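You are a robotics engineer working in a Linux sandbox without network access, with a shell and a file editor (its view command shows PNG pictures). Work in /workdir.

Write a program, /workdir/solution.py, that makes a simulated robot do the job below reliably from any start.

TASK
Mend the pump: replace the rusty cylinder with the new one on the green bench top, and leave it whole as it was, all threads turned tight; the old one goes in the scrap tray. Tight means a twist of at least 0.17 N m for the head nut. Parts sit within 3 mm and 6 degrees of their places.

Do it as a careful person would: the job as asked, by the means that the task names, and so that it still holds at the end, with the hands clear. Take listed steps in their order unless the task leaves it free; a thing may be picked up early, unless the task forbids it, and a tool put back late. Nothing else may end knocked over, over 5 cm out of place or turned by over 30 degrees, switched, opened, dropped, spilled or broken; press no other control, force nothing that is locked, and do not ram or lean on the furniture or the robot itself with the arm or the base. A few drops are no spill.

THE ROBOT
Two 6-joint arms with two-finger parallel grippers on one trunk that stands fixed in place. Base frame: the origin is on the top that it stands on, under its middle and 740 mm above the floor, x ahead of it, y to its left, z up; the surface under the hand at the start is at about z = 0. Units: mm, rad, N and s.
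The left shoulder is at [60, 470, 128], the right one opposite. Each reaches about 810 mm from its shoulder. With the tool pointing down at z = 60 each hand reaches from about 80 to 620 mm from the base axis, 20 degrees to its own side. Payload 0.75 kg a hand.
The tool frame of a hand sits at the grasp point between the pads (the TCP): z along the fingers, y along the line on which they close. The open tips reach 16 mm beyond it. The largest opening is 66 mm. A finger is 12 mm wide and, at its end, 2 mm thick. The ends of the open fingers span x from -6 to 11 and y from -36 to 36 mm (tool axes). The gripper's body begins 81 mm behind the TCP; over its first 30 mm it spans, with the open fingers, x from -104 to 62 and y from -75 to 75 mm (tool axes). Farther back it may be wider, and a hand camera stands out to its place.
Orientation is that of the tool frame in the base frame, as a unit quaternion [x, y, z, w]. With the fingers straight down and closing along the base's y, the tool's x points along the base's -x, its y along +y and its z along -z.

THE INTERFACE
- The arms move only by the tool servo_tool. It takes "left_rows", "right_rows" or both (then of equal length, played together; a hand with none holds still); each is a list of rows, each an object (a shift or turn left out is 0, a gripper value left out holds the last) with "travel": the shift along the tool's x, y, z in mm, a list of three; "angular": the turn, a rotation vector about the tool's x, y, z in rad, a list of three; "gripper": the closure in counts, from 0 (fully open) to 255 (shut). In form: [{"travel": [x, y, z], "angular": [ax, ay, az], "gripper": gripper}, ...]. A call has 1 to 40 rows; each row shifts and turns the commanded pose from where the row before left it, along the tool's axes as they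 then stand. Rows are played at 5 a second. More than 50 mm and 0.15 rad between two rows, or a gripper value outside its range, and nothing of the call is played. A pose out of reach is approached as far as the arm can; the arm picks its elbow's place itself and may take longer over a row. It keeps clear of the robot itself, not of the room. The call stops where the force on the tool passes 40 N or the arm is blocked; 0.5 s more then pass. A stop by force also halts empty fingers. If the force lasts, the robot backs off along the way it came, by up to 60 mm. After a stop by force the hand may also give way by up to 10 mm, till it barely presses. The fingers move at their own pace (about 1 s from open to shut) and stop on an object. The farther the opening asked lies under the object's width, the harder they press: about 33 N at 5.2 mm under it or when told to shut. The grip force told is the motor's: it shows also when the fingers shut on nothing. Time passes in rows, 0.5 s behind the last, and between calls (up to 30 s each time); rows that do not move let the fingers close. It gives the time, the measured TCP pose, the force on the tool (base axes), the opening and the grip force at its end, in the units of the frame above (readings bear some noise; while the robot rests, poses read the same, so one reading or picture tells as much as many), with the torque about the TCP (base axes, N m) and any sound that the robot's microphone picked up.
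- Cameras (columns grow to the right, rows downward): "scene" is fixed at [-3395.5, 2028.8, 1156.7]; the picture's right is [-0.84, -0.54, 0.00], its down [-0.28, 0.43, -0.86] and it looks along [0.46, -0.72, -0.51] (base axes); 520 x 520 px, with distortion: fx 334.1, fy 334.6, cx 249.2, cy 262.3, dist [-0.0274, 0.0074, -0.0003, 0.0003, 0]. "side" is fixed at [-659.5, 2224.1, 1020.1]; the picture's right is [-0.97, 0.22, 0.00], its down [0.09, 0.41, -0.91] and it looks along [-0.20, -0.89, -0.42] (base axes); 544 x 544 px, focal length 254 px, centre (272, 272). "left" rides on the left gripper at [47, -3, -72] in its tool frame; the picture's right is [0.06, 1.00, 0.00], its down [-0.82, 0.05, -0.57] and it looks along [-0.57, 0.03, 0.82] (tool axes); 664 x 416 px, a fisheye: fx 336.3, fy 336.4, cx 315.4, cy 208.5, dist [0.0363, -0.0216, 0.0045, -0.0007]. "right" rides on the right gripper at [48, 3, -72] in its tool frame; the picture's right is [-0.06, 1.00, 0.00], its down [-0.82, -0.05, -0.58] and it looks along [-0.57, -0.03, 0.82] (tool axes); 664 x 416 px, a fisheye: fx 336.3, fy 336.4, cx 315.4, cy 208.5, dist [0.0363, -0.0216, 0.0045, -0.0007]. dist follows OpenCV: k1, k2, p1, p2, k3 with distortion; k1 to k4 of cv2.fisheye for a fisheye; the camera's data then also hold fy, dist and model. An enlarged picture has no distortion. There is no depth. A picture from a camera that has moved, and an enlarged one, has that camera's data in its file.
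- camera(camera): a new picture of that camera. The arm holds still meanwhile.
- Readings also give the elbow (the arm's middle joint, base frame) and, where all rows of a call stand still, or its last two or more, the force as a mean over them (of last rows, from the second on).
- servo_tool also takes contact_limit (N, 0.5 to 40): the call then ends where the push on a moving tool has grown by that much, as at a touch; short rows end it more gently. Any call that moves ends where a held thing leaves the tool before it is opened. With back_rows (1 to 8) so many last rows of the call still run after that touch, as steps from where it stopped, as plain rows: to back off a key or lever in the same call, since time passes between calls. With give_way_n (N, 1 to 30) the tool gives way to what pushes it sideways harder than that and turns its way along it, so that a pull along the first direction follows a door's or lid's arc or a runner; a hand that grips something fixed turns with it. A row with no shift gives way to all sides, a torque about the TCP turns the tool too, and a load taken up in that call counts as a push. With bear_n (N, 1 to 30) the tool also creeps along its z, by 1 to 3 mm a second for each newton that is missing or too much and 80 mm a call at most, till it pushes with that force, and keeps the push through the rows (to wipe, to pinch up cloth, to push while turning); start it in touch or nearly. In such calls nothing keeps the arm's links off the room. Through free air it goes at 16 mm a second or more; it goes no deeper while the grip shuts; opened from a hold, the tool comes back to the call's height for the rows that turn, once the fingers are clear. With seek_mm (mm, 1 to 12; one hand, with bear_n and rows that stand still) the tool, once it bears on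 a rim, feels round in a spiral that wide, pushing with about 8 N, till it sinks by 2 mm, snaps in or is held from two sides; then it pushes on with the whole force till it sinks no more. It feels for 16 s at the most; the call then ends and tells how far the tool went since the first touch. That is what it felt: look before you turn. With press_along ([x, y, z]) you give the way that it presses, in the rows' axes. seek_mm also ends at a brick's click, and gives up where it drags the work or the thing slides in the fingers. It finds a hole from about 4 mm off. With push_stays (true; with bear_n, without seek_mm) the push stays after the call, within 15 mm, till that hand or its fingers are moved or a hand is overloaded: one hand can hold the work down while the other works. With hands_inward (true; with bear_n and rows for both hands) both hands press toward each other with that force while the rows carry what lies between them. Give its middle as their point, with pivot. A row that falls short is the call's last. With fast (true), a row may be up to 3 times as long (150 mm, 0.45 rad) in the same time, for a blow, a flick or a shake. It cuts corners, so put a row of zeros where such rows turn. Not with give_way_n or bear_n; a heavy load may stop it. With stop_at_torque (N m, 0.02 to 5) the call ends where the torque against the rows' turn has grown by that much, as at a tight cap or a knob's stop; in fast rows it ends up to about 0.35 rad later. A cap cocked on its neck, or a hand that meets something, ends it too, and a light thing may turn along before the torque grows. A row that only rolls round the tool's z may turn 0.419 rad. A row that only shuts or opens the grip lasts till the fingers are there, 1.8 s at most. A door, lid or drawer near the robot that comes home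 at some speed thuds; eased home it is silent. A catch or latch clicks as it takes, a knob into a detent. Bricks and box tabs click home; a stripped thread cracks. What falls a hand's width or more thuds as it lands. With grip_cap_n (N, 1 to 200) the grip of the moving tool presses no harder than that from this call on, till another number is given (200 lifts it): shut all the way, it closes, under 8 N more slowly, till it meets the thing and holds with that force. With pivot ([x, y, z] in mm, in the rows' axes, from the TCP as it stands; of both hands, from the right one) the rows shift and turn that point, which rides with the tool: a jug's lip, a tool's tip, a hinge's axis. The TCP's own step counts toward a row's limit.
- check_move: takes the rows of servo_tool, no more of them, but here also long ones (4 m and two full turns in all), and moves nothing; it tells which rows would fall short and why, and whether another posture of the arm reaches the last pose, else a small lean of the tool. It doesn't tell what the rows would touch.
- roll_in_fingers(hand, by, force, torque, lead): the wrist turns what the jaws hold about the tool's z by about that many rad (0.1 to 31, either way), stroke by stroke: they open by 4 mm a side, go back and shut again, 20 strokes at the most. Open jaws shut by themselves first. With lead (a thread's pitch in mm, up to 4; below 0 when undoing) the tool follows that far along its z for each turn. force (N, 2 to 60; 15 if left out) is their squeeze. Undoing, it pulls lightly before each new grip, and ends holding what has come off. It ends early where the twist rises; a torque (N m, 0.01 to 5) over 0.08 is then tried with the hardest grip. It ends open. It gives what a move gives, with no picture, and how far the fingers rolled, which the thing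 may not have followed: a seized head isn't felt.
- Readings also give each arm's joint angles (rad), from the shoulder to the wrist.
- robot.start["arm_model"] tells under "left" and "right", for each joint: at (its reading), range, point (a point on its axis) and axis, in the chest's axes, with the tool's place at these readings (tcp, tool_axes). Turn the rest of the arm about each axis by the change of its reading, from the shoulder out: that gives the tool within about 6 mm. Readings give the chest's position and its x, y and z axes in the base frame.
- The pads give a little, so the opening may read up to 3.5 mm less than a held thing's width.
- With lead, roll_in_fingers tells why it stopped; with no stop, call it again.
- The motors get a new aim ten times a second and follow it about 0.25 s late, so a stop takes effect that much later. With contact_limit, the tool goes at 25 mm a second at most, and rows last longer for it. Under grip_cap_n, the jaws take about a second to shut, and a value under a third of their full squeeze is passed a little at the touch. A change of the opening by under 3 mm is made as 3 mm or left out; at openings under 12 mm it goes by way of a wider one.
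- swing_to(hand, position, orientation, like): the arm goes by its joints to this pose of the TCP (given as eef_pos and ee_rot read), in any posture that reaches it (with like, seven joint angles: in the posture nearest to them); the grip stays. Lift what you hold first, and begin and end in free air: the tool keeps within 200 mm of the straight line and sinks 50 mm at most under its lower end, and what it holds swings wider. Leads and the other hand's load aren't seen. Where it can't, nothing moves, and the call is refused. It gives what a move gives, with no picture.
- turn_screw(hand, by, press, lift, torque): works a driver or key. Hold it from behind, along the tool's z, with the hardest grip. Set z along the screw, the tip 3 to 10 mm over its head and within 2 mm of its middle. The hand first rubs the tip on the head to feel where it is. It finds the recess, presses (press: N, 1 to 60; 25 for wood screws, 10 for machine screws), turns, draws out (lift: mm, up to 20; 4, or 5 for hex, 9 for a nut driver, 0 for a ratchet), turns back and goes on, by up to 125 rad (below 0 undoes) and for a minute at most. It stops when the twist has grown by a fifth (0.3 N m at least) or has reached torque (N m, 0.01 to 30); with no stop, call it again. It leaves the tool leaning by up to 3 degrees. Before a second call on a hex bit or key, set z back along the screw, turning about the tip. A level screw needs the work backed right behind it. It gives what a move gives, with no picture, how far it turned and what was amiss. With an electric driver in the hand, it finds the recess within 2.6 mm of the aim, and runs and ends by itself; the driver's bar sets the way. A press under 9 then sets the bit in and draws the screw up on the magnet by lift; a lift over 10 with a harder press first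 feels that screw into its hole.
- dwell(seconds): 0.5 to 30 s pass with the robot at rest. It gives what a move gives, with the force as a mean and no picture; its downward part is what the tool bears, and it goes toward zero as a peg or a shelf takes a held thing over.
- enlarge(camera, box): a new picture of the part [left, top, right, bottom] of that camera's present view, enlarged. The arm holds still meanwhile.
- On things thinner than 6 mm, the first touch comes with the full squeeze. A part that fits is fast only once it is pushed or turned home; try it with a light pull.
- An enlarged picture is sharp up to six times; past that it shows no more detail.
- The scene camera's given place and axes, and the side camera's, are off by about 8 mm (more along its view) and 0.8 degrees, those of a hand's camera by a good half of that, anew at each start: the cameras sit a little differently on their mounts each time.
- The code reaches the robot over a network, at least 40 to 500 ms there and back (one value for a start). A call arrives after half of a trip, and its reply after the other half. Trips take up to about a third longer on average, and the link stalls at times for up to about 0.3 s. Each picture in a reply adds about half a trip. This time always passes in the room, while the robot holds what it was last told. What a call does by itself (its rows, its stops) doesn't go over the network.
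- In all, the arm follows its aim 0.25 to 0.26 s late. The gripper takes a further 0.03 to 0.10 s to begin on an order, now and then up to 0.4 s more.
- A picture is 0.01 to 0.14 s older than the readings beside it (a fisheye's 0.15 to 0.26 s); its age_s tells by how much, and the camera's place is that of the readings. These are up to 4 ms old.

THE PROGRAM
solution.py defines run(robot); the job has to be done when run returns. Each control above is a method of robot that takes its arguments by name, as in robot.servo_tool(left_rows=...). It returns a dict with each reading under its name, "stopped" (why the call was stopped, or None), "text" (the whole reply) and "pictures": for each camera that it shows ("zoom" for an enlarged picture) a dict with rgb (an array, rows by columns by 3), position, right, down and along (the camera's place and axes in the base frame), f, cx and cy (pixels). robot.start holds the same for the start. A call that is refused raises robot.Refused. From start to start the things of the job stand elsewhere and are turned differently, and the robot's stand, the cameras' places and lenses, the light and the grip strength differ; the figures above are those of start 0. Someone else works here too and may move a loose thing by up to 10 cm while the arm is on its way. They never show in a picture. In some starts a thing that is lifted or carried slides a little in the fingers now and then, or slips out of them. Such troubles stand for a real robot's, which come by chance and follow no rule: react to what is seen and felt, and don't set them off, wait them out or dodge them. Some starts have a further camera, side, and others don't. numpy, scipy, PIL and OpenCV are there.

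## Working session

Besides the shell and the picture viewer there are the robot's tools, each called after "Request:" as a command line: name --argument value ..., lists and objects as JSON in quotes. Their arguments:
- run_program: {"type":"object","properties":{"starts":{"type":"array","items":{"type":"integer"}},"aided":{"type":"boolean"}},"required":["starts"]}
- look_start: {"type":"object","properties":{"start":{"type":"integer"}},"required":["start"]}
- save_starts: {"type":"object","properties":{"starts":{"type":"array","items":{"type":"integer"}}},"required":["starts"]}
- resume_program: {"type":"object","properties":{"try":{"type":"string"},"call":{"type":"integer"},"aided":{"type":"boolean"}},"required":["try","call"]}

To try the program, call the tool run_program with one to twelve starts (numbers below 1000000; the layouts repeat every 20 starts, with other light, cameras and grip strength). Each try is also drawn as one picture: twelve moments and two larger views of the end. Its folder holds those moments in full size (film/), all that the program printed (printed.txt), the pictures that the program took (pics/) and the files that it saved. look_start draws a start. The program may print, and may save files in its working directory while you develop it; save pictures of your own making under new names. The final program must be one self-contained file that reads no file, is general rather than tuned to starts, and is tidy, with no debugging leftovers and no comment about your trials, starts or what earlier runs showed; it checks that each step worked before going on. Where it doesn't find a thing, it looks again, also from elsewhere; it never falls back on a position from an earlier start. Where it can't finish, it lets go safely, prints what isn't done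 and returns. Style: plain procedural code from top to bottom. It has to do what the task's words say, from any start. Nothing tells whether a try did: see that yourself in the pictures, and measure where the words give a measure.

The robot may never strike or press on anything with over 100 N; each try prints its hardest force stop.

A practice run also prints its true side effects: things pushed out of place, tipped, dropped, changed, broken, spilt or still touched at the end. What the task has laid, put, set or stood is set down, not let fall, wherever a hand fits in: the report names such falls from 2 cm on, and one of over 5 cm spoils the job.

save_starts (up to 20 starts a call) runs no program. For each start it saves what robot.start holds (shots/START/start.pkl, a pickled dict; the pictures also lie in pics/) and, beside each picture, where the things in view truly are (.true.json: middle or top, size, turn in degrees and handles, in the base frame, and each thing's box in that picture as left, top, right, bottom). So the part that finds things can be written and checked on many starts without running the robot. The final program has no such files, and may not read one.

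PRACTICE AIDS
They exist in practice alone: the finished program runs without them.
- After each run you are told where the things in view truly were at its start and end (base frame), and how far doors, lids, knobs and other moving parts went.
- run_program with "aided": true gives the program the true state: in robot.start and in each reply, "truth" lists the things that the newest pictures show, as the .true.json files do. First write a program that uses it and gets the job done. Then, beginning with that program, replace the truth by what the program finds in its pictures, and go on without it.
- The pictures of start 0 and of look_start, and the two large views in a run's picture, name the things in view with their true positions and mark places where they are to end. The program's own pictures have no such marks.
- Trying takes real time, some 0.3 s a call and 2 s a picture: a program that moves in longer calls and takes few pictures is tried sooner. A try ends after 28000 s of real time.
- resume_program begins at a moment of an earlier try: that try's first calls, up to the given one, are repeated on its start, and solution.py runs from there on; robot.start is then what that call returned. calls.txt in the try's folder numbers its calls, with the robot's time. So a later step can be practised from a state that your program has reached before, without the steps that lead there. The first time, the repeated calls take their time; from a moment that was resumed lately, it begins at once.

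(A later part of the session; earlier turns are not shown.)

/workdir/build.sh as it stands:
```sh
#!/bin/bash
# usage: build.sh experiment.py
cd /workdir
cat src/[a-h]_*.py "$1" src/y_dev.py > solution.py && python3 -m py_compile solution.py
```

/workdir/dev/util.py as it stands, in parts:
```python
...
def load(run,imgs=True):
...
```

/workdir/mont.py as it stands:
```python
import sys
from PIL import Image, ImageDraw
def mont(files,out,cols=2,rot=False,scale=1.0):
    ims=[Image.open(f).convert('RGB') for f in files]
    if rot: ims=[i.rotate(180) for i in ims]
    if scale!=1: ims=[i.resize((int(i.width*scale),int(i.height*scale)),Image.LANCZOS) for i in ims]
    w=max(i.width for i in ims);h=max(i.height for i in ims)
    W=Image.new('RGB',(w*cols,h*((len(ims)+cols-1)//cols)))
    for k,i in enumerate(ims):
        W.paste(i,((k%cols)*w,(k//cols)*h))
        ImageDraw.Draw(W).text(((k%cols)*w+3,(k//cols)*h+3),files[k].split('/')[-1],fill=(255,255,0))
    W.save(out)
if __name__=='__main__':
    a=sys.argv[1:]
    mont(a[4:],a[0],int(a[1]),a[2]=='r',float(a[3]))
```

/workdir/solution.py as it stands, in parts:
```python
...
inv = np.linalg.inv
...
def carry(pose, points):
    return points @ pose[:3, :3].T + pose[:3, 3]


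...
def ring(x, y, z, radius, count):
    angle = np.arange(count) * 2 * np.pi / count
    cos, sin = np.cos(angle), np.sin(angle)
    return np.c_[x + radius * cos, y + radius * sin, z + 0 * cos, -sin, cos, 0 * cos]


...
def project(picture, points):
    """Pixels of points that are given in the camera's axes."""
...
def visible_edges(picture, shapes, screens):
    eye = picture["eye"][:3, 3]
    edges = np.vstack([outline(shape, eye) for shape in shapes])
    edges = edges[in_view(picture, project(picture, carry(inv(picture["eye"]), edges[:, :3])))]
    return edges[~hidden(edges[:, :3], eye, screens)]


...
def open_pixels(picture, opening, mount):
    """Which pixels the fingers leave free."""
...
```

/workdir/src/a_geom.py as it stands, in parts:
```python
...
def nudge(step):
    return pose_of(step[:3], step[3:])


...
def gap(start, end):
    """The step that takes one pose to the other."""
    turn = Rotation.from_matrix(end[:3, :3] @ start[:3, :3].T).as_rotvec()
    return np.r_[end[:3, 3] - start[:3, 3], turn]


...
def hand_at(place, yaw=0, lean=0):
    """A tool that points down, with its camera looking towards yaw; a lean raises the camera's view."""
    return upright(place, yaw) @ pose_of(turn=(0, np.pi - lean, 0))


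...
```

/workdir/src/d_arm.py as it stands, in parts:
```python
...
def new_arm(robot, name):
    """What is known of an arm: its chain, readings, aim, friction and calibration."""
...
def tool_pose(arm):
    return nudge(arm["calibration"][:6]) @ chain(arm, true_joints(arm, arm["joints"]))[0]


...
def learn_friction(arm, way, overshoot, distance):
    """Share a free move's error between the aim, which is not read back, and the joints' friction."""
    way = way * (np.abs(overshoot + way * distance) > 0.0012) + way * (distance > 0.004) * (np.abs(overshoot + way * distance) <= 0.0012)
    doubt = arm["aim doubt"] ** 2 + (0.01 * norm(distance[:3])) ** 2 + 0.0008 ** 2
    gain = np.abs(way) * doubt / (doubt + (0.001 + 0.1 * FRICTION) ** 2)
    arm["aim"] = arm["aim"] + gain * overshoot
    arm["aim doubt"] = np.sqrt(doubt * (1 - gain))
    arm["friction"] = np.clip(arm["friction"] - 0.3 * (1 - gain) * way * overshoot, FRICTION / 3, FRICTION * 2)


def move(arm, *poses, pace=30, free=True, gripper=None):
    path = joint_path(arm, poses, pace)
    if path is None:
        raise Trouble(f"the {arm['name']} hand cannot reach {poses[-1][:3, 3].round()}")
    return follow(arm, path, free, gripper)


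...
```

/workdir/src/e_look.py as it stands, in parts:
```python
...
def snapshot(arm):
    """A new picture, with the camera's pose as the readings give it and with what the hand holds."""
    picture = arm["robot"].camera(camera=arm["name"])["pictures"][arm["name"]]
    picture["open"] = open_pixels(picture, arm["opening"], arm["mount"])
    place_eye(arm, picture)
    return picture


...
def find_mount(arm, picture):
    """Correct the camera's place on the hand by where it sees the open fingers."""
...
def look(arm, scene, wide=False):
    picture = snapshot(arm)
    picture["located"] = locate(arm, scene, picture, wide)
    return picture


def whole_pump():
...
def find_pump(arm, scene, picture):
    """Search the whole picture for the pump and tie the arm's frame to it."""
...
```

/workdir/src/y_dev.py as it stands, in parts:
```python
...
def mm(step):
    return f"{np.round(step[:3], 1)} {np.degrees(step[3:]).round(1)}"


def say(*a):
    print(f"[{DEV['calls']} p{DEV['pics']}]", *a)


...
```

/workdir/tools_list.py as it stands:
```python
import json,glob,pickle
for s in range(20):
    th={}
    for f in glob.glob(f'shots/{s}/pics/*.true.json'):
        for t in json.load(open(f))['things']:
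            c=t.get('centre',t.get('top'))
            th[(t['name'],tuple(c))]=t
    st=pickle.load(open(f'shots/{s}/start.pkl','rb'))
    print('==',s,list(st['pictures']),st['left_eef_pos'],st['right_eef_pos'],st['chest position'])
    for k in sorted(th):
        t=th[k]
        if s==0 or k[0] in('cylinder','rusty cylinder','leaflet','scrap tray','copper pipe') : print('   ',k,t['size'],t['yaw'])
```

```bash
cd /workdir; ls runs/004_start0/pics | head -50; cat dev/util.py; ls shots/0 shots/0/pics; cat shots/0/pics/*left*.true.json | head -c 3000; python3 tools_list.py 2>/dev/null | head -40
```

```text
000_left.json
000_left.png
000_right.json
000_right.png
000_scene.json
000_scene.png
000_side.json
000_side.png
002_left.json
002_left.png
004_left.json
004_left.png
007_left.json
007_left.png
009_left.json
009_left.png
011_left.json
011_left.png
014_left.json
014_left.png
016_left.json
016_left.png
018_left.json
018_left.png
021_left.json
021_left.png
023_left.json
023_left.png
026_left.json
026_left.png
028_left.json
028_left.png
030_left.json
030_left.png
032_left.json
032_left.png
035_left.json
035_left.png
038_left.json
038_left.png
039_zoom.json
039_zoom.png
041_left.json
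041_left.png
043_left.json
043_left.png
046_left.json
046_left.png
048_left.json
048_left.png
import numpy as np, pickle, glob, json, os
from PIL import Image
from scipy.spatial.transform import Rotation as Rot
np.set_printoptions(suppress=True,precision=2,linewidth=200)
def load(run,imgs=True):
    L=pickle.load(open(f'/workdir/runs/{run}/log.pkl','rb'))
    files=sorted(glob.glob(f'/workdir/runs/{run}/pics/*.png'),key=lambda f:int(os.path.basename(f).split('_')[0]))
    first={os.path.basename(f)[4:-4]:f for f in files if os.path.basename(f).startswith('000')}
    rest=[f for f in files if not os.path.basename(f).startswith('000')]
    k=0;last={}
    for d in L:
        for a,b in last.items(): d.setdefault(a,b)
        last={a:b for a,b in d.items() if a.startswith(('left_','right_'))}
        for n,c in d['pictures'].items():
            if d['kind']=='start': f=first.get(n)
            else: f=rest[k]; k+=1
            c['file']=f
            if imgs and f: c['rgb']=np.array(Image.open(f).convert('RGB'))
    return L
shots/0:
pics
start.pkl

shots/0/pics:
000_left.json
000_left.png
000_left.true.json
000_right.json
000_right.png
000_right.true.json
000_scene.json
000_scene.png
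000_scene.true.json
000_side.json
000_side.png
000_side.true.json
{"time_s": 0.0, "things": [{"name": "cylinder", "centre": [357.0, 84.0, 25.0], "size": [55.0, 54.0, 50.0], "yaw": -99.0, "tilt": 0, "foot_top_z": [0.0, 50.0], "box": [232, 115, 282, 170]}, {"name": "head gasket", "centre": [175.0, 75.0, 160.0], "size": [59.0, 102.0, 4.0], "yaw": -90.0, "tilt": 0, "foot_top_z": [158.0, 162.0], "box": [259, -92, 274, 42]}, {"name": "head cover", "centre": [175.0, 75.0, 176.0], "size": [56.0, 100.0, 27.0], "yaw": -90.0, "tilt": 0, "foot_top_z": [162.0, 189.0], "box": [149, -106, 274, 54]}, {"name": "cylinder", "centre": [175.0, -115.0, 125.0], "size": [55.0, 54.0, 50.0], "yaw": -90.0, "tilt": 0, "foot_top_z": [100.0, 150.0], "box": [37, -38, 100, 38]}, {"name": "valve plate", "centre": [175.0, -115.0, 154.0], "size": [56.0, 100.0, 8.0], "yaw": -90.0, "tilt": 0, "foot_top_z": [150.0, 158.0], "box": [14, -71, 99, 68]}, {"name": "head gasket", "centre": [175.0, -115.0, 160.0], "size": [59.0, 102.0, 4.0], "yaw": -90.0, "tilt": 0, "foot_top_z": [158.0, 162.0], "box": [7, -74, 97, 72]}, {"name": "head cover", "centre": [175.0, -115.0, 175.0], "size": [56.0, 100.0, 27.0], "yaw": -90.0, "tilt": 0, "foot_top_z": [162.0, 189.0], "box": [-42, -87, 99, 89]}, {"name": "copper pipe", "centre": [175.0, -20.0, 203.0], "size": [201.0, 10.0, 55.0], "yaw": -90.0, "tilt": 0, "foot_top_z": [176.0, 231.0], "box": [-35, -75, 233, 54]}, {"name": "head nut", "centre": [136.0, 75.0, 194.0], "size": [25.0, 24.0, 20.0], "yaw": -90.0, "tilt": 0, "foot_top_z": [184.0, 204.0], "box": [188, -113, 244, -65]}, {"name": "head nut", "centre": [214.0, 75.0, 194.0], "size": [25.0, 24.0, 20.0], "yaw": -90.0, "tilt": 0, "foot_top_z": [184.0, 204.0], "box": [186, 5, 235, 50]}, {"name": "head nut", "centre": [136.0,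 -115.0, 194.0], "size": [25.0, 24.0, 20.0], "yaw": -90.0, "tilt": 0, "foot_top_z": [184.0, 204.0], "box": [-28, -70, 33, -2]}, {"name": "head nut", "centre": [214.0, -115.0, 194.0], "size": [25.0, 24.0, 20.0], "yaw": -90.0, "tilt": 0, "foot_top_z": [184.0, 204.0], "box": [-16, 30, 25, 78]}, {"name": "rusty cylinder", "centre": [175.0, 75.0, 125.0], "size": [55.0, 54.0, 50.0], "yaw": -90.0, "tilt": 0, "foot_top_z": [100.0, 150.0], "box": [266, -35, 274, -1]}, {"name": "pump scrap", "top": [317.0, 217.0, 4.0], "size": [114.0, 94.0], "yaw": -122.0}, {"name": "leaflet", "centre": [387.0, -242.0, 133.0], "size": [420.0, 193.0, 265.0], "yaw": -88.0, "tilt": 0, "foot_top_z": [0.0, 265.0], "box": [-68, 67, 186, 339]}, {"name": "scrap tray", "centre": [317.0, 217.0, 13.0], "size": [120.0, 100.0, 25.0], "yaw": -122.0, "tilt": 0, "foot_top_z": [0.0, 25.0], "box": [308, 55, 430, 172]}]}== 0 ['scene', 'right', 'left', 'side'] [254.2, 138.7, 340.4] [300.6, -470.1, 325.9] [-0.2, -0.1, 128.0]
    ('copper pipe', (175.0, -20.0, 203.0)) [201.0, 10.0, 55.0] -90.0
    ('cylinder', (175.0, -115.0, 125.0)) [55.0, 54.0, 50.0] -90.0
    ('cylinder', (357.0, 84.0, 25.0)) [55.0, 54.0, 50.0] -99.0
    ('head cover', (175.0, -115.0, 175.0)) [56.0, 100.0, 27.0] -90.0
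    ('head cover', (175.0, 75.0, 176.0)) [56.0, 100.0, 27.0] -90.0
    ('head gasket', (175.0, -115.0, 160.0)) [59.0, 102.0, 4.0] -90.0
    ('head gasket', (175.0, 75.0, 160.0)) [59.0, 102.0, 4.0] -90.0
    ('head nut', (136.0, -115.0, 194.0)) [25.0, 24.0, 20.0] -90.0
    ('head nut', (136.0, 75.0, 194.0)) [25.0, 24.0, 20.0] -90.0
    ('head nut', (214.0, -115.0, 194.0)) [25.0, 24.0, 20.0] -90.0
    ('head nut', (214.0, 75.0, 194.0)) [25.0, 24.0, 20.0] -90.0
    ('leaflet', (387.0, -242.0, 133.0)) [420.0, 193.0, 265.0] -88.0
    ('pump scrap', (317.0, 217.0, 4.0)) [114.0, 94.0] -122.0
    ('rusty cylinder', (175.0, 75.0, 125.0)) [55.0, 54.0, 50.0] -90.0
    ('scrap tray', (317.0, 217.0, 13.0)) [120.0, 100.0, 25.0] -122.0
    ('valve plate', (175.0, -115.0, 154.0)) [56.0, 100.0, 8.0] -90.0
== 1 ['scene', 'right', 'left', 'side'] [314.9, 314.5, 341.5] [300.3, -469.8, 325.8] [0.1, -0.0, 128.0]
    ('cylinder', (179.0, -219.0, 25.0)) [55.0, 54.0, 50.0] 48.0
    ('leaflet', (339.0, -265.0, 133.0)) [420.0, 193.0, 265.0] -90.0
    ('rusty cylinder', (125.0, 125.0, 125.0)) [55.0, 54.0, 50.0] -90.0
    ('scrap tray', (213.0, 317.0, 13.0)) [120.0, 100.0, 25.0] -95.0
== 2 ['scene', 'right', 'left', 'side'] [300.4, 470.2, 337.8] [307.6, -284.0, 341.3] [0.1, -0.2, 128.0]
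    ('copper pipe', (175.0, -70.0, 203.0)) [201.0, 10.0, 55.0] -90.0
    ('cylinder', (114.0, -326.0, 25.0)) [55.0, 54.0, 50.0] -97.0
    ('cylinder', (175.0, -165.0, 125.0)) [55.0, 54.0, 50.0] -90.0
    ('leaflet', (369.0, -326.0, 133.0)) [420.0, 193.0, 265.0] -96.0
    ('rusty cylinder', (175.0, 25.0, 125.0)) [55.0, 54.0, 50.0] -90.0
== 3 ['scene', 'right', 'left', 'side'] [300.0, 470.1, 334.9] [262.9, -121.2, 340.6] [-0.0, -0.1, 127.9]
    ('copper pipe', (125.0, -20.0, 203.0)) [201.0, 10.0, 55.0] -90.0
    ('cylinder', (125.0, -115.0, 125.0)) [55.0, 54.0, 50.0] -90.0
    ('cylinder', (186.0, -297.0, 25.0)) [55.0, 54.0, 50.0] -50.0
    ('leaflet', (342.0, -219.0, 133.0)) [420.0, 193.0, 265.0] -91.0
    ('rusty cylinder', (125.0, 75.0, 125.0)) [55.0, 54.0, 50.0] -90.0
== 4 ['scene', 'right', 'left', 'side'] [272.3, 101.0, 340.2] [263.9, -121.4, 339.9] [0.0, 0.1, 128.1]
    ('copper pipe', (125.0, -20.0, 203.0)) [201.0, 10.0, 55.0] -90.0
    ('cylinder', (125.0, -115.0, 125.0)) [55.0, 54.0, 50.0] -90.0
    ('cylinder', (164.0, -298.0, 25.0)) [55.0, 54.0, 50.0] 40.0
    ('leaflet', (321.0, -326.0, 133.0)) [420.0, 193.0, 265.0] -91.0
    ('rusty cylinder', (125.0, 75.0, 125.0)) [55.0, 54.0, 50.0] -90.0
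```

View /workdir/start0/pics/000_left.png

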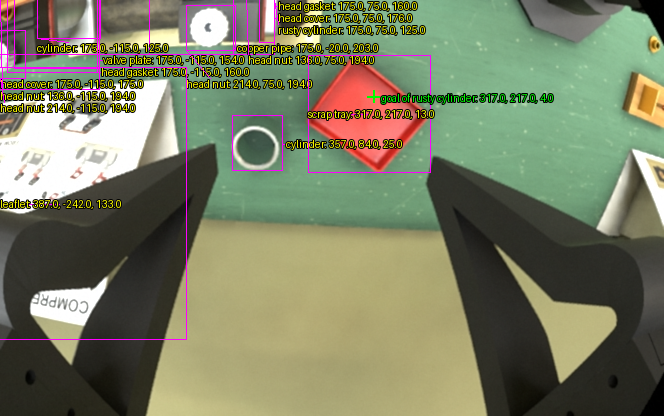

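```bash
cd /workdir; ls v | head -60; python3 mont.py v/m.png 3 r 0.8 $(ls runs/004_start0/pics/*_left.png | sed -n '2p;5p;8p;11p;14p;17p;19p;21p;23p')
```

```text
a.png
b.png
ma.png
mb.png
```

View /workdir/v/m.png

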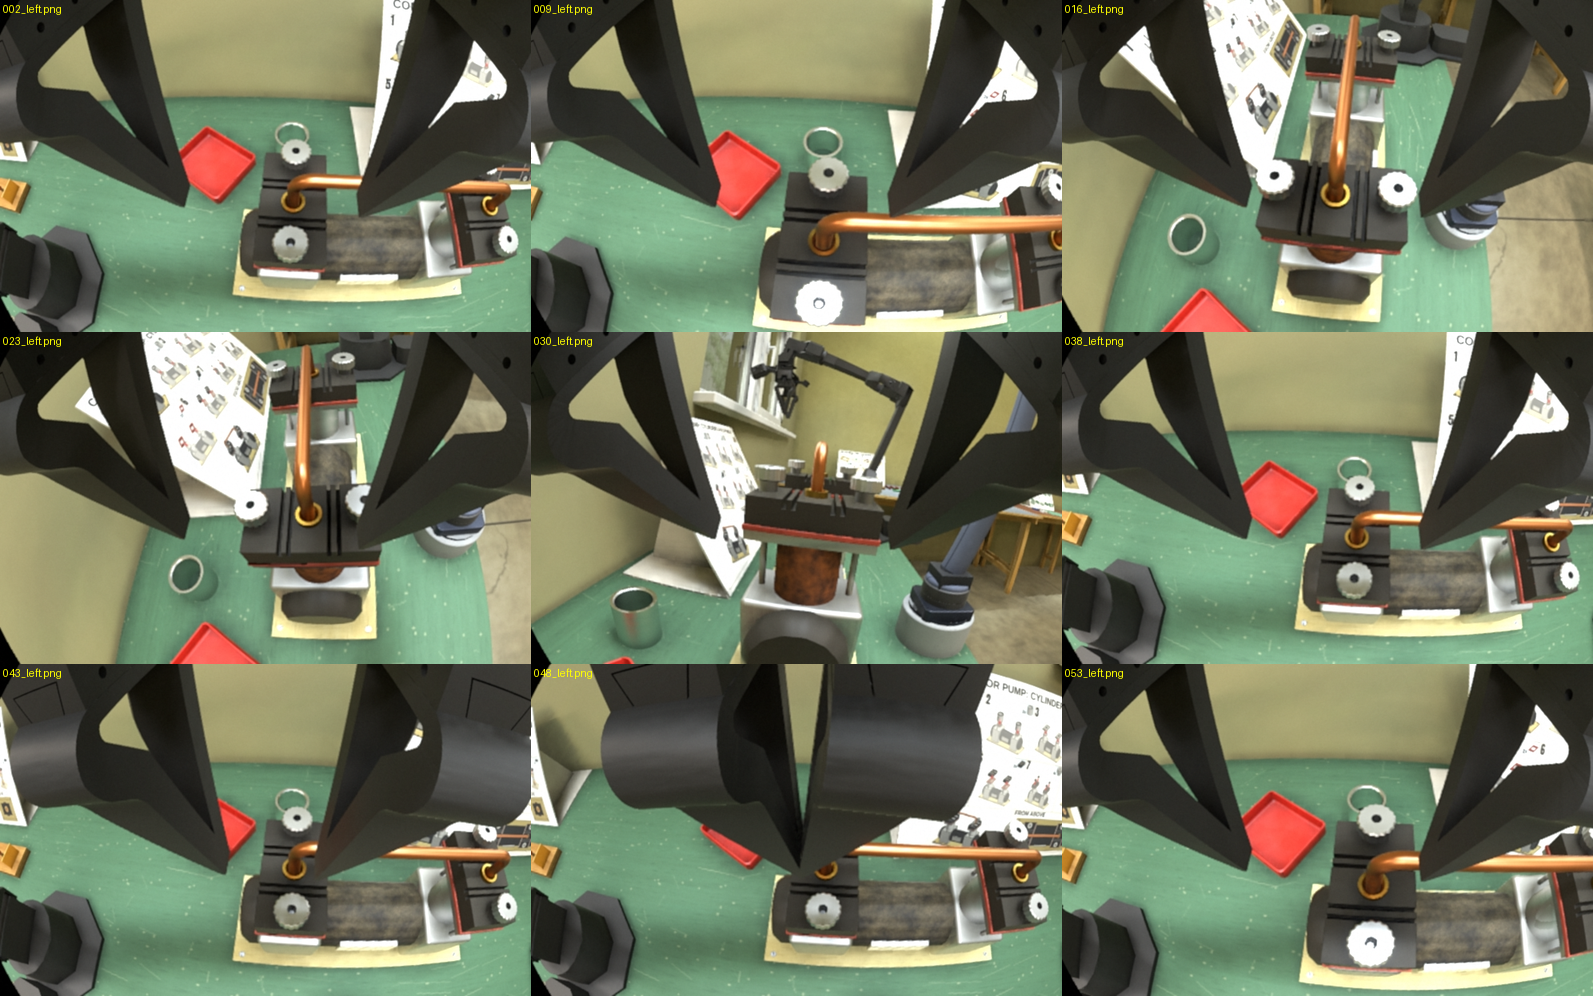

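```bash
cd /workdir; python3 - <<'E'
import re
s=open('src/d_arm.py').read()
old=s[s.index("    way = way * (np.abs(overshoot + way * distance) > 0.0012)"):s.index("    doubt = arm[\"aim doubt\"] ** 2")]
new="    stuck = (np.abs(overshoot + way * distance) < 0.0012) & (distance < 0.004)\n    way = way * ~stuck\n"
s=s.replace(old,new)
open('src/d_arm.py','w').write(s)
E
cat > dev/e1.py <<'E'

def from_base(arm, pose):
    return nudge(arm["calibration"][:6]) @ pose


def test(arm, scene, pose, **k):
    move(arm, pose, **k)
    say("moved", arm["name"], mm(gap(pose, tool_pose(arm))), "fr", (arm["friction"] * 1000).round(1), "aim-j", ((arm["aim"] - arm["joints"]) * 1000).round(1))


def main(robot):
    scene = whole_pump()
    arms = [new_arm(robot, n) for n in ("left", "right")]
    for arm in arms:
        say(find_mount(arm, robot.start["pictures"][arm["name"]]), arm["mount"][:3, 3])
        test(arm, scene, hand_at((280, arm["side"] * 400, 335)), pace=45)
    for arm in arms[::-1]:
        s = arm["side"]
        rest = arm["joints"]
        test(arm, scene, hand_at((170, s * 110, 335)), pace=45)
        say(find_pump(arm, scene, snapshot(arm)), arm["calibration"][:6])
        y = 95 if s > 0 else -130
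        for place, yaw in (((0, y, 300), 0), ((0, y, 290), -s * 0.8), ((0, y + s * 30, 280), -s * 1.57), ((10, y, 270), -s * 1.2)):
            test(arm, scene, hand_at(place, yaw))
            look(arm, scene, True)
        if s > 0:
            rng = np.random.default_rng(0)
            for k in range(14):
                d = rng.normal(size=3) * (10 if k < 4 else 3 if k < 9 else 1)
                test(arm, scene, hand_at(np.r_[0, y, 270] + d, -1.2))
                if k % 2: look(arm, scene)
        move(arm, from_base(arm, hand_at((200, s * 200, 335))), from_base(arm, hand_at((280, s * 400, 335))), pace=45)
E
./build.sh dev/e1.py
```

```text
(no output)
```

Request:
run_program --starts '[1]' --aided true

```text
start 1: the program ran to its end; ended at 69 s after 45 calls; force stops 0; side effects: none; picture: runs/005_start1/film.png
truly, at the start (base frame, mm): cylinder middle [179.0, -219.0, 25.0], turned 48.0 degrees; valve plate middle [125.0, 125.0, 154.0], turned -90.0 degrees; head gasket middle [125.0, 125.0, 160.0], turned -90.0 degrees; head cover middle [125.0, 125.0, 176.0], turned -90.0 degrees; head cover middle [125.0, -65.0, 175.0], turned -90.0 degrees; head nut middle [164.0, 125.0, 194.0], turned -90.0 degrees; rusty cylinder middle [125.0, 125.0, 125.0], turned -90.0 degrees; pump scrap top [213.0, 317.0, 4.0], turned -95.0 degrees; leaflet middle [339.0, -265.0, 133.0], turned -90.0 degrees; scrap tray middle [213.0, 317.0, 13.0], turned -95.0 degrees
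truly, at the end (base frame, mm): cylinder middle [179.0, -219.0, 25.0], turned 48.0 degrees; head gasket middle [125.0, 125.0, 160.0], turned -90.0 degrees; head cover middle [125.0, 125.0, 176.0], turned -90.0 degrees; cylinder middle [125.0, -65.0, 125.0], turned -90.0 degrees; valve plate middle [125.0, -65.0, 154.0], turned -90.0 degrees; head gasket middle [125.0, -65.0, 160.0], turned -90.0 degrees; head cover middle [125.0, -65.0, 175.0], turned -90.0 degrees; copper pipe middle [125.0, 30.0, 203.0], turned -90.0 degrees; head nut middle [86.0, 125.0, 194.0], turned -90.0 degrees; head nut middle [164.0, 125.0, 194.0], turned -90.0 degrees; head nut middle [86.0, -65.0, 194.0], turned -90.0 degrees; head nut middle [164.0, -65.0, 194.0], turned -90.0 degrees; rusty cylinder middle [125.0, 125.0, 125.0], turned -90.0 degrees; pump scrap top [213.0, 317.0, 4.0], turned -95.0 degrees; leaflet middle [339.0, -265.0, 133.0], turned -90.0 degrees; scrap tray middle [213.0, 317.0, 13.0], turned -95.0 degrees
 -0.4 -0.3 -0.6  0.6 -1.1]
[21 p9]    locate left 0.83 539 [-0.3  0.1 -0.2] [ 0.1 -0.2 -0.2]
[22 p9] moved left [ 0.5  0.6 -0.3] [ 0.1 -0.   0.1] fr [ 2.9 17.5  8.   2.8  3.7  4.8] aim-j [ 0.4  0.6 -0.9  0.7  0.1  0.2]
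[23 p10]    locate left 0.81 422 [-0.1 -0.1 -0.5] [0.1 0.1 0.1]
[24 p10] moved left [ 0.  -0.4 -0.8] [ 0.1 -0.1  0.1] fr [ 2.7 17.1  8.   2.8  3.8  4.4] aim-j [-0.5 -1.5 -0.   2.   0.2 -1.6]
[25 p10] moved left [-0.5 -0.  -0.1] [ 0.1 -0.1 -0.1] fr [ 2.3 17.   8.   2.8  3.9  4.4] aim-j [-1.3 -0.2  0.1  1.7 -0.4  0. ]
[26 p11]    locate left 0.79 420 [ 0.4 -0.1  0.6] [-0.   0.   0.1]
[27 p11] moved left [-0.4  0.3  1.3] [-0.1  0.1 -0.2] fr [ 2.2 16.6  8.3  2.6  4.2  4. ] aim-j [ 0.2  1.4  1.  -0.5 -1.   1.2]
[28 p11] moved left [1.1 0.2 0.4] [ 0.2 -0.4  0. ] fr [ 2.2 16.3  7.8  2.   3.7  4. ] aim-j [-0.2 -1.   1.6  2.2 -1.5  0.1]
[29 p12]    locate left 0.79 421 [0.4 0.2 0.3] [-0.  0.  0.]
[30 p12] moved left [ 0.6 -1.4 -1.3] [0.1 0.  0.1] fr [ 2.  17.3  8.1  1.9  3.4  4.1] aim-j [ 0.6 -3.4  1.  -0.3  1.1 -0.4]
[31 p12] moved left [-0.7 -0.1 -0. ] [ 0.  -0.1  0.2] fr [ 2.4 17.3  8.1  1.9  3.4  5.3] aim-j [-1.5 -0.1  0.1  2.  -0.1 -3.8]
[32 p13]    locate left 0.82 420 [-0.3 -0.2 -0.7] [ 0.   0.  -0.1]
[33 p13] moved left [-0.2  0.1 -0.1] [0.1 0.2 0. ] fr [ 2.3 17.5  8.3  1.5  2.9  5.2] aim-j [ 0.6 -0.8  0.6 -1.2 -1.4  0.1]
[34 p13] moved left [-0.3  0.1  0.5] [ 0.1  0.1 -0.4] fr [ 2.3 17.2  7.7  1.7  2.2  4.1] aim-j [-0.1 -1.1  2.1 -0.4 -2.4  3.8]
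[35 p14]    locate left 0.82 429 [0.3 0.2 0.5] [-0.1 -0.1  0.1]
[36 p14] moved left [ 0.6  0.9 -0.1] [-0.1 -0.2  0. ] fr [ 2.4 16.4  6.8  1.7  1.8  4.2] aim-j [ 0.3  2.7 -2.9  2.   1.5  0.3]
[37 p14] moved left [ 0.5 -0.  -0.1] [-0.  -0.   0.1] fr [ 2.6 16.4  6.9  1.7  2.   4.1] aim-j [ 0.7  0.1 -0.3  0.2  0.6 -0.4]
[38 p15]    locate left 0.82 429 [-0.1 -0.2 -0.5] [ 0.1  0.1 -0.1]
[39 p15] moved left [ 0.  -0.   1.1] [-0.2  0.1  0. ] fr [ 2.6 16.1  6.9  1.7  2.   4.1] aim-j [ 1.3  1.   2.3 -2.  -0.8  0.6]
[40 p15] moved left [-0.1 -0.1 -0.1] [0.1 0.  0. ] fr [ 2.6 15.9  6.9  1.8  1.8  4.2] aim-j [-0.1 -0.7  0.9 -0.1 -0.6 -0.5]
[41 p16]    locate left 0.81 431 [-0.   0.5 -0.1] [ 0. -0. -0.]
[42 p16] moved left [ 0.5  0.1 -0.3] [-0.1 -0.1 -0.1] fr [ 2.7 15.9  6.9  1.8  1.8  4.2] aim-j [ 0.2  1.2 -2.5  2.   2.   2. ]
[43 p16] moved left [0.1 1.2 0.7] [-0.2 -0.2  0. ] fr [ 2.7 17.3  7.6  1.8  2.2  4.3] aim-j [-0.1  4.6 -2.4  1.9  1.4 -0.2]
[44 p17]    locate left 0.81 431 [-0.5 -0.5  0. ] [-0.  0. -0.]
```

```bash
cd /workdir; head -24 runs/005_start1/printed.txt; ls runs/005_start1/pics | grep png; python3 mont.py v/m.png 3 r 0.8 $(ls runs/005_start1/pics/*.png | grep -v 000 | sed -n '1,9p')
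```

```text
[0 p0] True [ 51.19  -7.01 -71.49]
[1 p0] moved left [0.4 0.5 0.1] [-0.1  0.  -0.1] fr [ 2.9 17.   8.   3.   4.5  4.4] aim-j [ 0.2 -0.1  0.1 -2.   0.   0.3]
[1 p0] True [ 44.12   4.41 -69.8 ]
[2 p0] moved right [-0.9 -0.1 -0.7] [-0.   0.1 -0.2] fr [ 3.  16.8  8.1  3.   4.5  4.4] aim-j [-0.1  0.5 -0.5 -0.   0.  -0.3]
[3 p0] moved right [ 0.4  0.2 -3.4] [-1.1 -0.2  0.2] fr [ 3.  16.7  8.1  3.   4.5  4.4] aim-j [-0.  -0.4  0.   0.1 -0.1  0. ]
[4 p1]    find pump right 0.90 332
[4 p1] True [-113.36  -18.18   -0.08    0.      0.     -0.09]
[5 p1] moved right [ 0.8  3.4 -3.5] [-0.4 -0.3 -0.2] fr [ 2.8 18.2  8.6  2.7  4.3  4.1] aim-j [-0.7 -4.9  1.4  1.2  0.4 -1.1]
[6 p2]    locate right 0.80 373 [-0.6 -3.6 -0. ] [0.  0.2 0.1]
[7 p2] moved right [-0.9  0.6  0.7] [ 0.3 -0.1  0.2] fr [ 3.1 17.8  8.5  2.7  3.8  3.9] aim-j [-1.2  1.3 -0.2  0.1  1.8  0.7]
[8 p3]    locate right 0.81 302 [ 0.1 -0.4  0. ] [-0.2 -0.2 -0.1]
[9 p3] moved right [-0.1 -0.7 -1. ] [ 0.  -0.1 -0.1] fr [ 3.2 17.3  7.8  2.8  3.5  4. ] aim-j [-0.1  1.5 -2.4  0.2  1.1 -0.3]
[10 p4]    locate right 0.84 541 [-0.1  0.4  0.5] [-0.2 -0.   0.1]
[11 p4] moved right [-0.2 -0.5 -0.5] [-0.1  0.1  0.1] fr [ 3.1 17.4  8.1  2.6  3.6  4.2] aim-j [ 0.2  0.1 -0.8 -0.5 -0.3  0.7]
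[12 p5]    locate right 0.80 424 [ 0.1 -0.  -0.4] [-0.1 -0.   0. ]
[14 p5] moved left [-0.  -0.9 -2.8] [ 0.9 -0.4  0.2] fr [ 2.9 16.9  8.   3.   4.5  4.4] aim-j [-0.1 -0.4  0.   0.1 -0.1 -0.1]
[15 p6]    find pump left 0.86 247
[15 p6] True [-128.23  -31.83    0.07    0.     -0.     -0.02]
[16 p6] moved left [ 0.3 -0.9 -1.3] [ 0.  -0.1 -0.1] fr [ 2.9 17.1  7.9  3.   4.3  4.5] aim-j [-0.  -0.6 -0.3  0.2  0.5  0.3]
[17 p7]    locate left 0.80 415 [ 1.4 -0.7  0.5] [ 0.1  0.6 -0. ]
[18 p7] moved left [-0.2 -0.7 -0.5] [-0.1 -0.  -0.1] fr [ 2.8 17.2  7.8  3.   3.9  4.4] aim-j [-0.5 -0.5 -0.3  0.2  1.4  0.1]
[19 p8]    locate left 0.84 318 [-1.5  0.4 -0.1] [-0.  -0.4  0. ]
[20 p8] moved left [-1.3 -0.6 -0.5] [-0.   0.1  0. ] fr [ 3.  17.3  7.7  2.8  3.7  4.8] aim-j [-0.7 -0.4 -0.3 -0.6  0.6 -1.1]
[21 p9]    locate left 0.83 539 [-0.3  0.1 -0.2] [ 0.1 -0.2 -0.2]
000_left.png
000_right.png
000_scene.png
000_side.png
005_right.png
007_right.png
010_right.png
012_right.png
015_right.png
019_left.png
021_left.png
024_left.png
026_left.png
029_left.png
032_left.png
036_left.png
039_left.png
043_left.png
046_left.png
050_left.png
053_left.png
```

View /workdir/v/m.png

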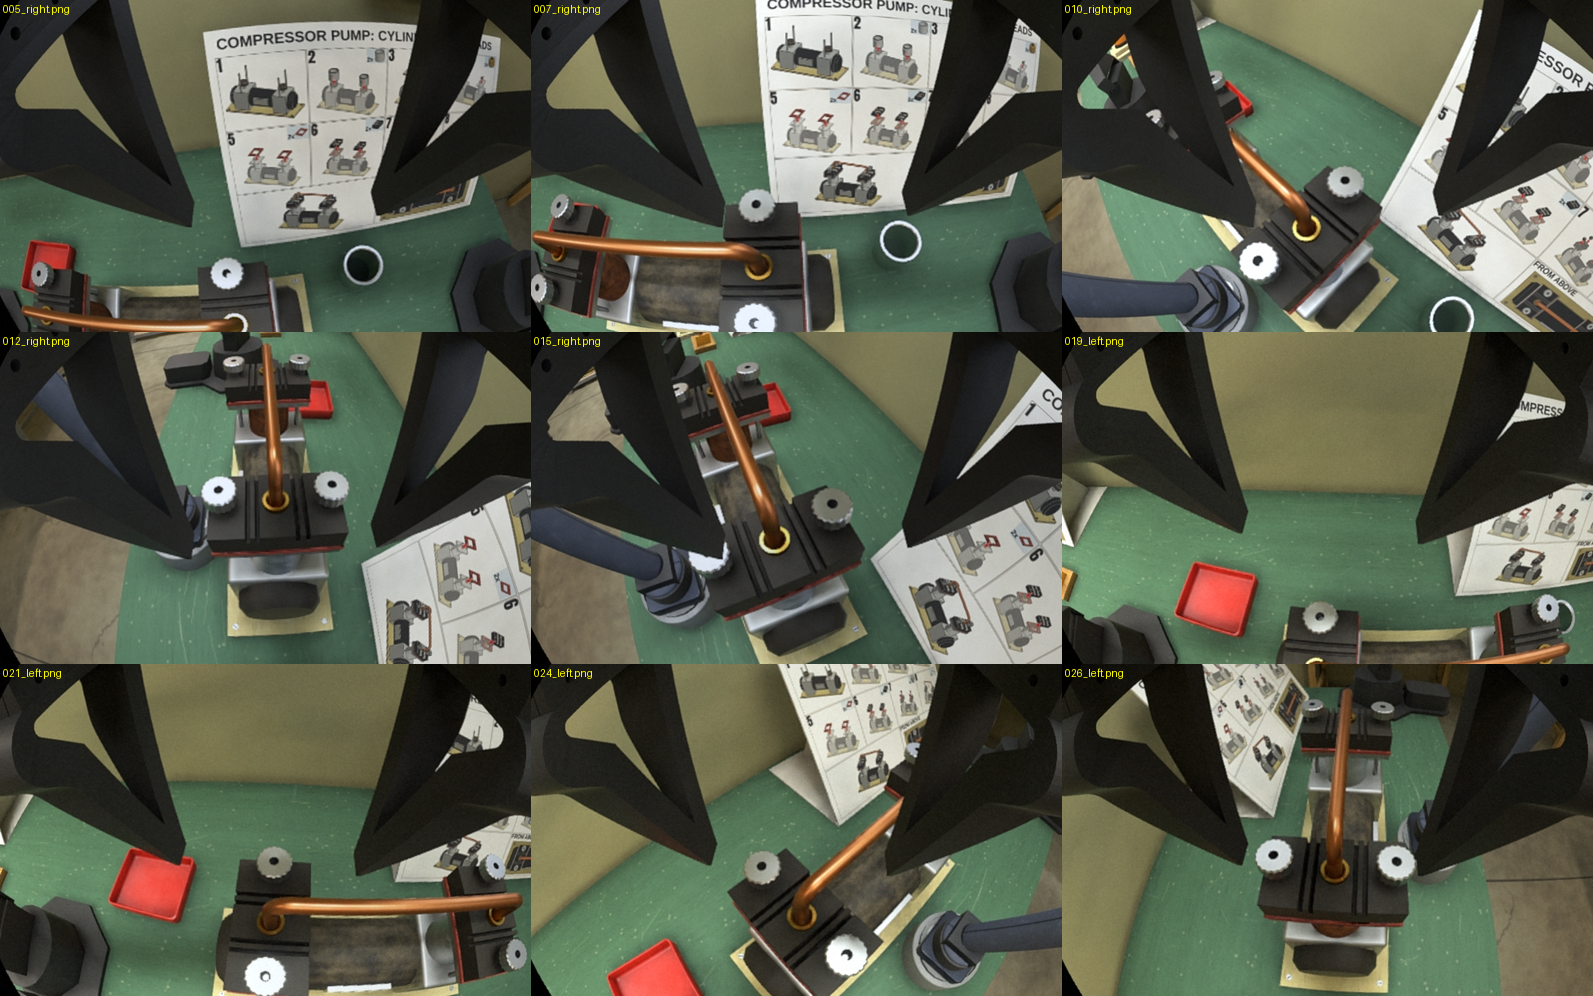

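```bash
cd /workdir; cat > dev/view.py <<'E'
"""usage: view.py run out cols scale spec...   spec = picid[:x0,y0,x1,y1][:raw]  (pictures shown rotated by 180)"""
import sys,glob,os,pickle; sys.path.insert(0,'/workdir')
import numpy as np,cv2
from PIL import Image
import solution as S
np.set_printoptions(suppress=True,precision=2,linewidth=200)
def rundir(run):
    return run if os.path.isdir(run) else sorted(glob.glob(f'/workdir/runs/{run}*'))[0]
def getlog(run): return pickle.load(open(rundir(run)+'/log.pkl','rb'))
def picfiles(run):
    fs=sorted(glob.glob(rundir(run)+'/pics/*.png'),key=lambda f:int(os.path.basename(f).split('_')[0]))
    return [f for f in fs if not os.path.basename(f).startswith('000')]
def getpic(run,i,L=None,k=-1):
    L=L or getlog(run);ds=[d for d in L if d.get('pic')==i]
    rgb=np.array(Image.open(picfiles(run)[i-1]).convert('RGB'))
    if not ds: return {'rgb':rgb},None
    d=ds[k];p={**d['cam'],'rgb':rgb,'eye':d['eye'],'hand':d['held'],'id':i}
    if d['cam'].get('model')=='fisheye': p['open']=S.open_pixels(p,d['opening'],d['mount'])
    return p,d
def draw(p,d,scale=2,box=None,raw=False,pts=(),label=''):
    im=p['rgb'];H,W=im.shape[:2];x0,y0,x1,y1=box or (0,0,W,H)
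    im=cv2.resize(im[y0:y1,x0:x1],None,fx=scale,fy=scale,interpolation=cv2.INTER_CUBIC)
    sets=list(pts)
    if d and not raw:
        scr=[*d['scene'].values(),*d['held']]
        for shapes,col in((list(d['scene'].values()),(0,255,0)),(d['held'],(0,200,255)),(d['extra'],(255,0,255))):
            if shapes: sets.append((S.visible_edges(p,shapes,scr if col!=(255,0,255) else scr+d['extra'])[:,:3],col))
        sets.append((S.visible_edges(p,d['held'][:1],[])[:,:3],(0,200,255)))
    for P,col in sets:
        if len(P)==0: continue
        for u,v in S.project(p,S.carry(S.inv(p['eye']),np.atleast_2d(P))):
            if abs(u)<3000 and abs(v)<3000: cv2.circle(im,(int(((u-x0+.5)*scale-.5)*16),int(((v-y0+.5)*scale-.5)*16)),14,col,-1,cv2.LINE_AA,4)
    im=np.ascontiguousarray(im[::-1,::-1])
    cv2.putText(im,label,(4,14),0,.45,(255,255,0))
    return im
def tile(ims,cols,out):
    h=max(i.shape[0] for i in ims);w=max(i.shape[1] for i in ims)
    W=np.zeros((h*((len(ims)+cols-1)//cols),w*cols,3),np.uint8)
    for k,i in enumerate(ims): W[k//cols*h:k//cols*h+i.shape[0],k%cols*w:k%cols*w+i.shape[1]]=i
    Image.fromarray(W).save('/workdir/v/'+out)
if __name__=='__main__':
    run,out,cols,scale=sys.argv[1:5];L=getlog(run);ims=[];box0=None;raw0=False
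    for spec in sys.argv[5:]:
        if spec.startswith('box='): box0=tuple(map(int,spec[4:].split(',')));continue
        if spec=='raw': raw0=True;continue
        a=spec.split(':');box=box0;raw=raw0 or 'raw' in a
        for q in a[1:]:
            if ',' in q: box=tuple(map(int,q.split(',')))
        ids=range(int(a[0].split('-')[0]),int(a[0].split('-')[-1])+1)
        for i in ids:
            p,d=getpic(run,i,L);ims.append(draw(p,d,float(scale),box,raw,label=f"p{i} {d['kind']+' '+d['text'][:12] if d else ''}"))
    tile(ims,int(cols),out)
E
cat > dev/p1.py <<'E'
from view import *
L=getlog('005');ims=[]
for i in (3,4,5,8):
    p,d=getpic('005',i,L)
    z=np.arange(0,500,25.)
    pts=[(np.c_[-125+0*z,-30+0*z,z],(255,255,0))]+[(S.ring(-125,-30,h,15,24)[:,:3],(255,0,0)) for h in (100,200,300)]
    ims.append(draw(p,d,1.2,pts=pts))
tile(ims,2,'a.png')
E
cd dev; python3 p1.py
```

```text
(no output)
```

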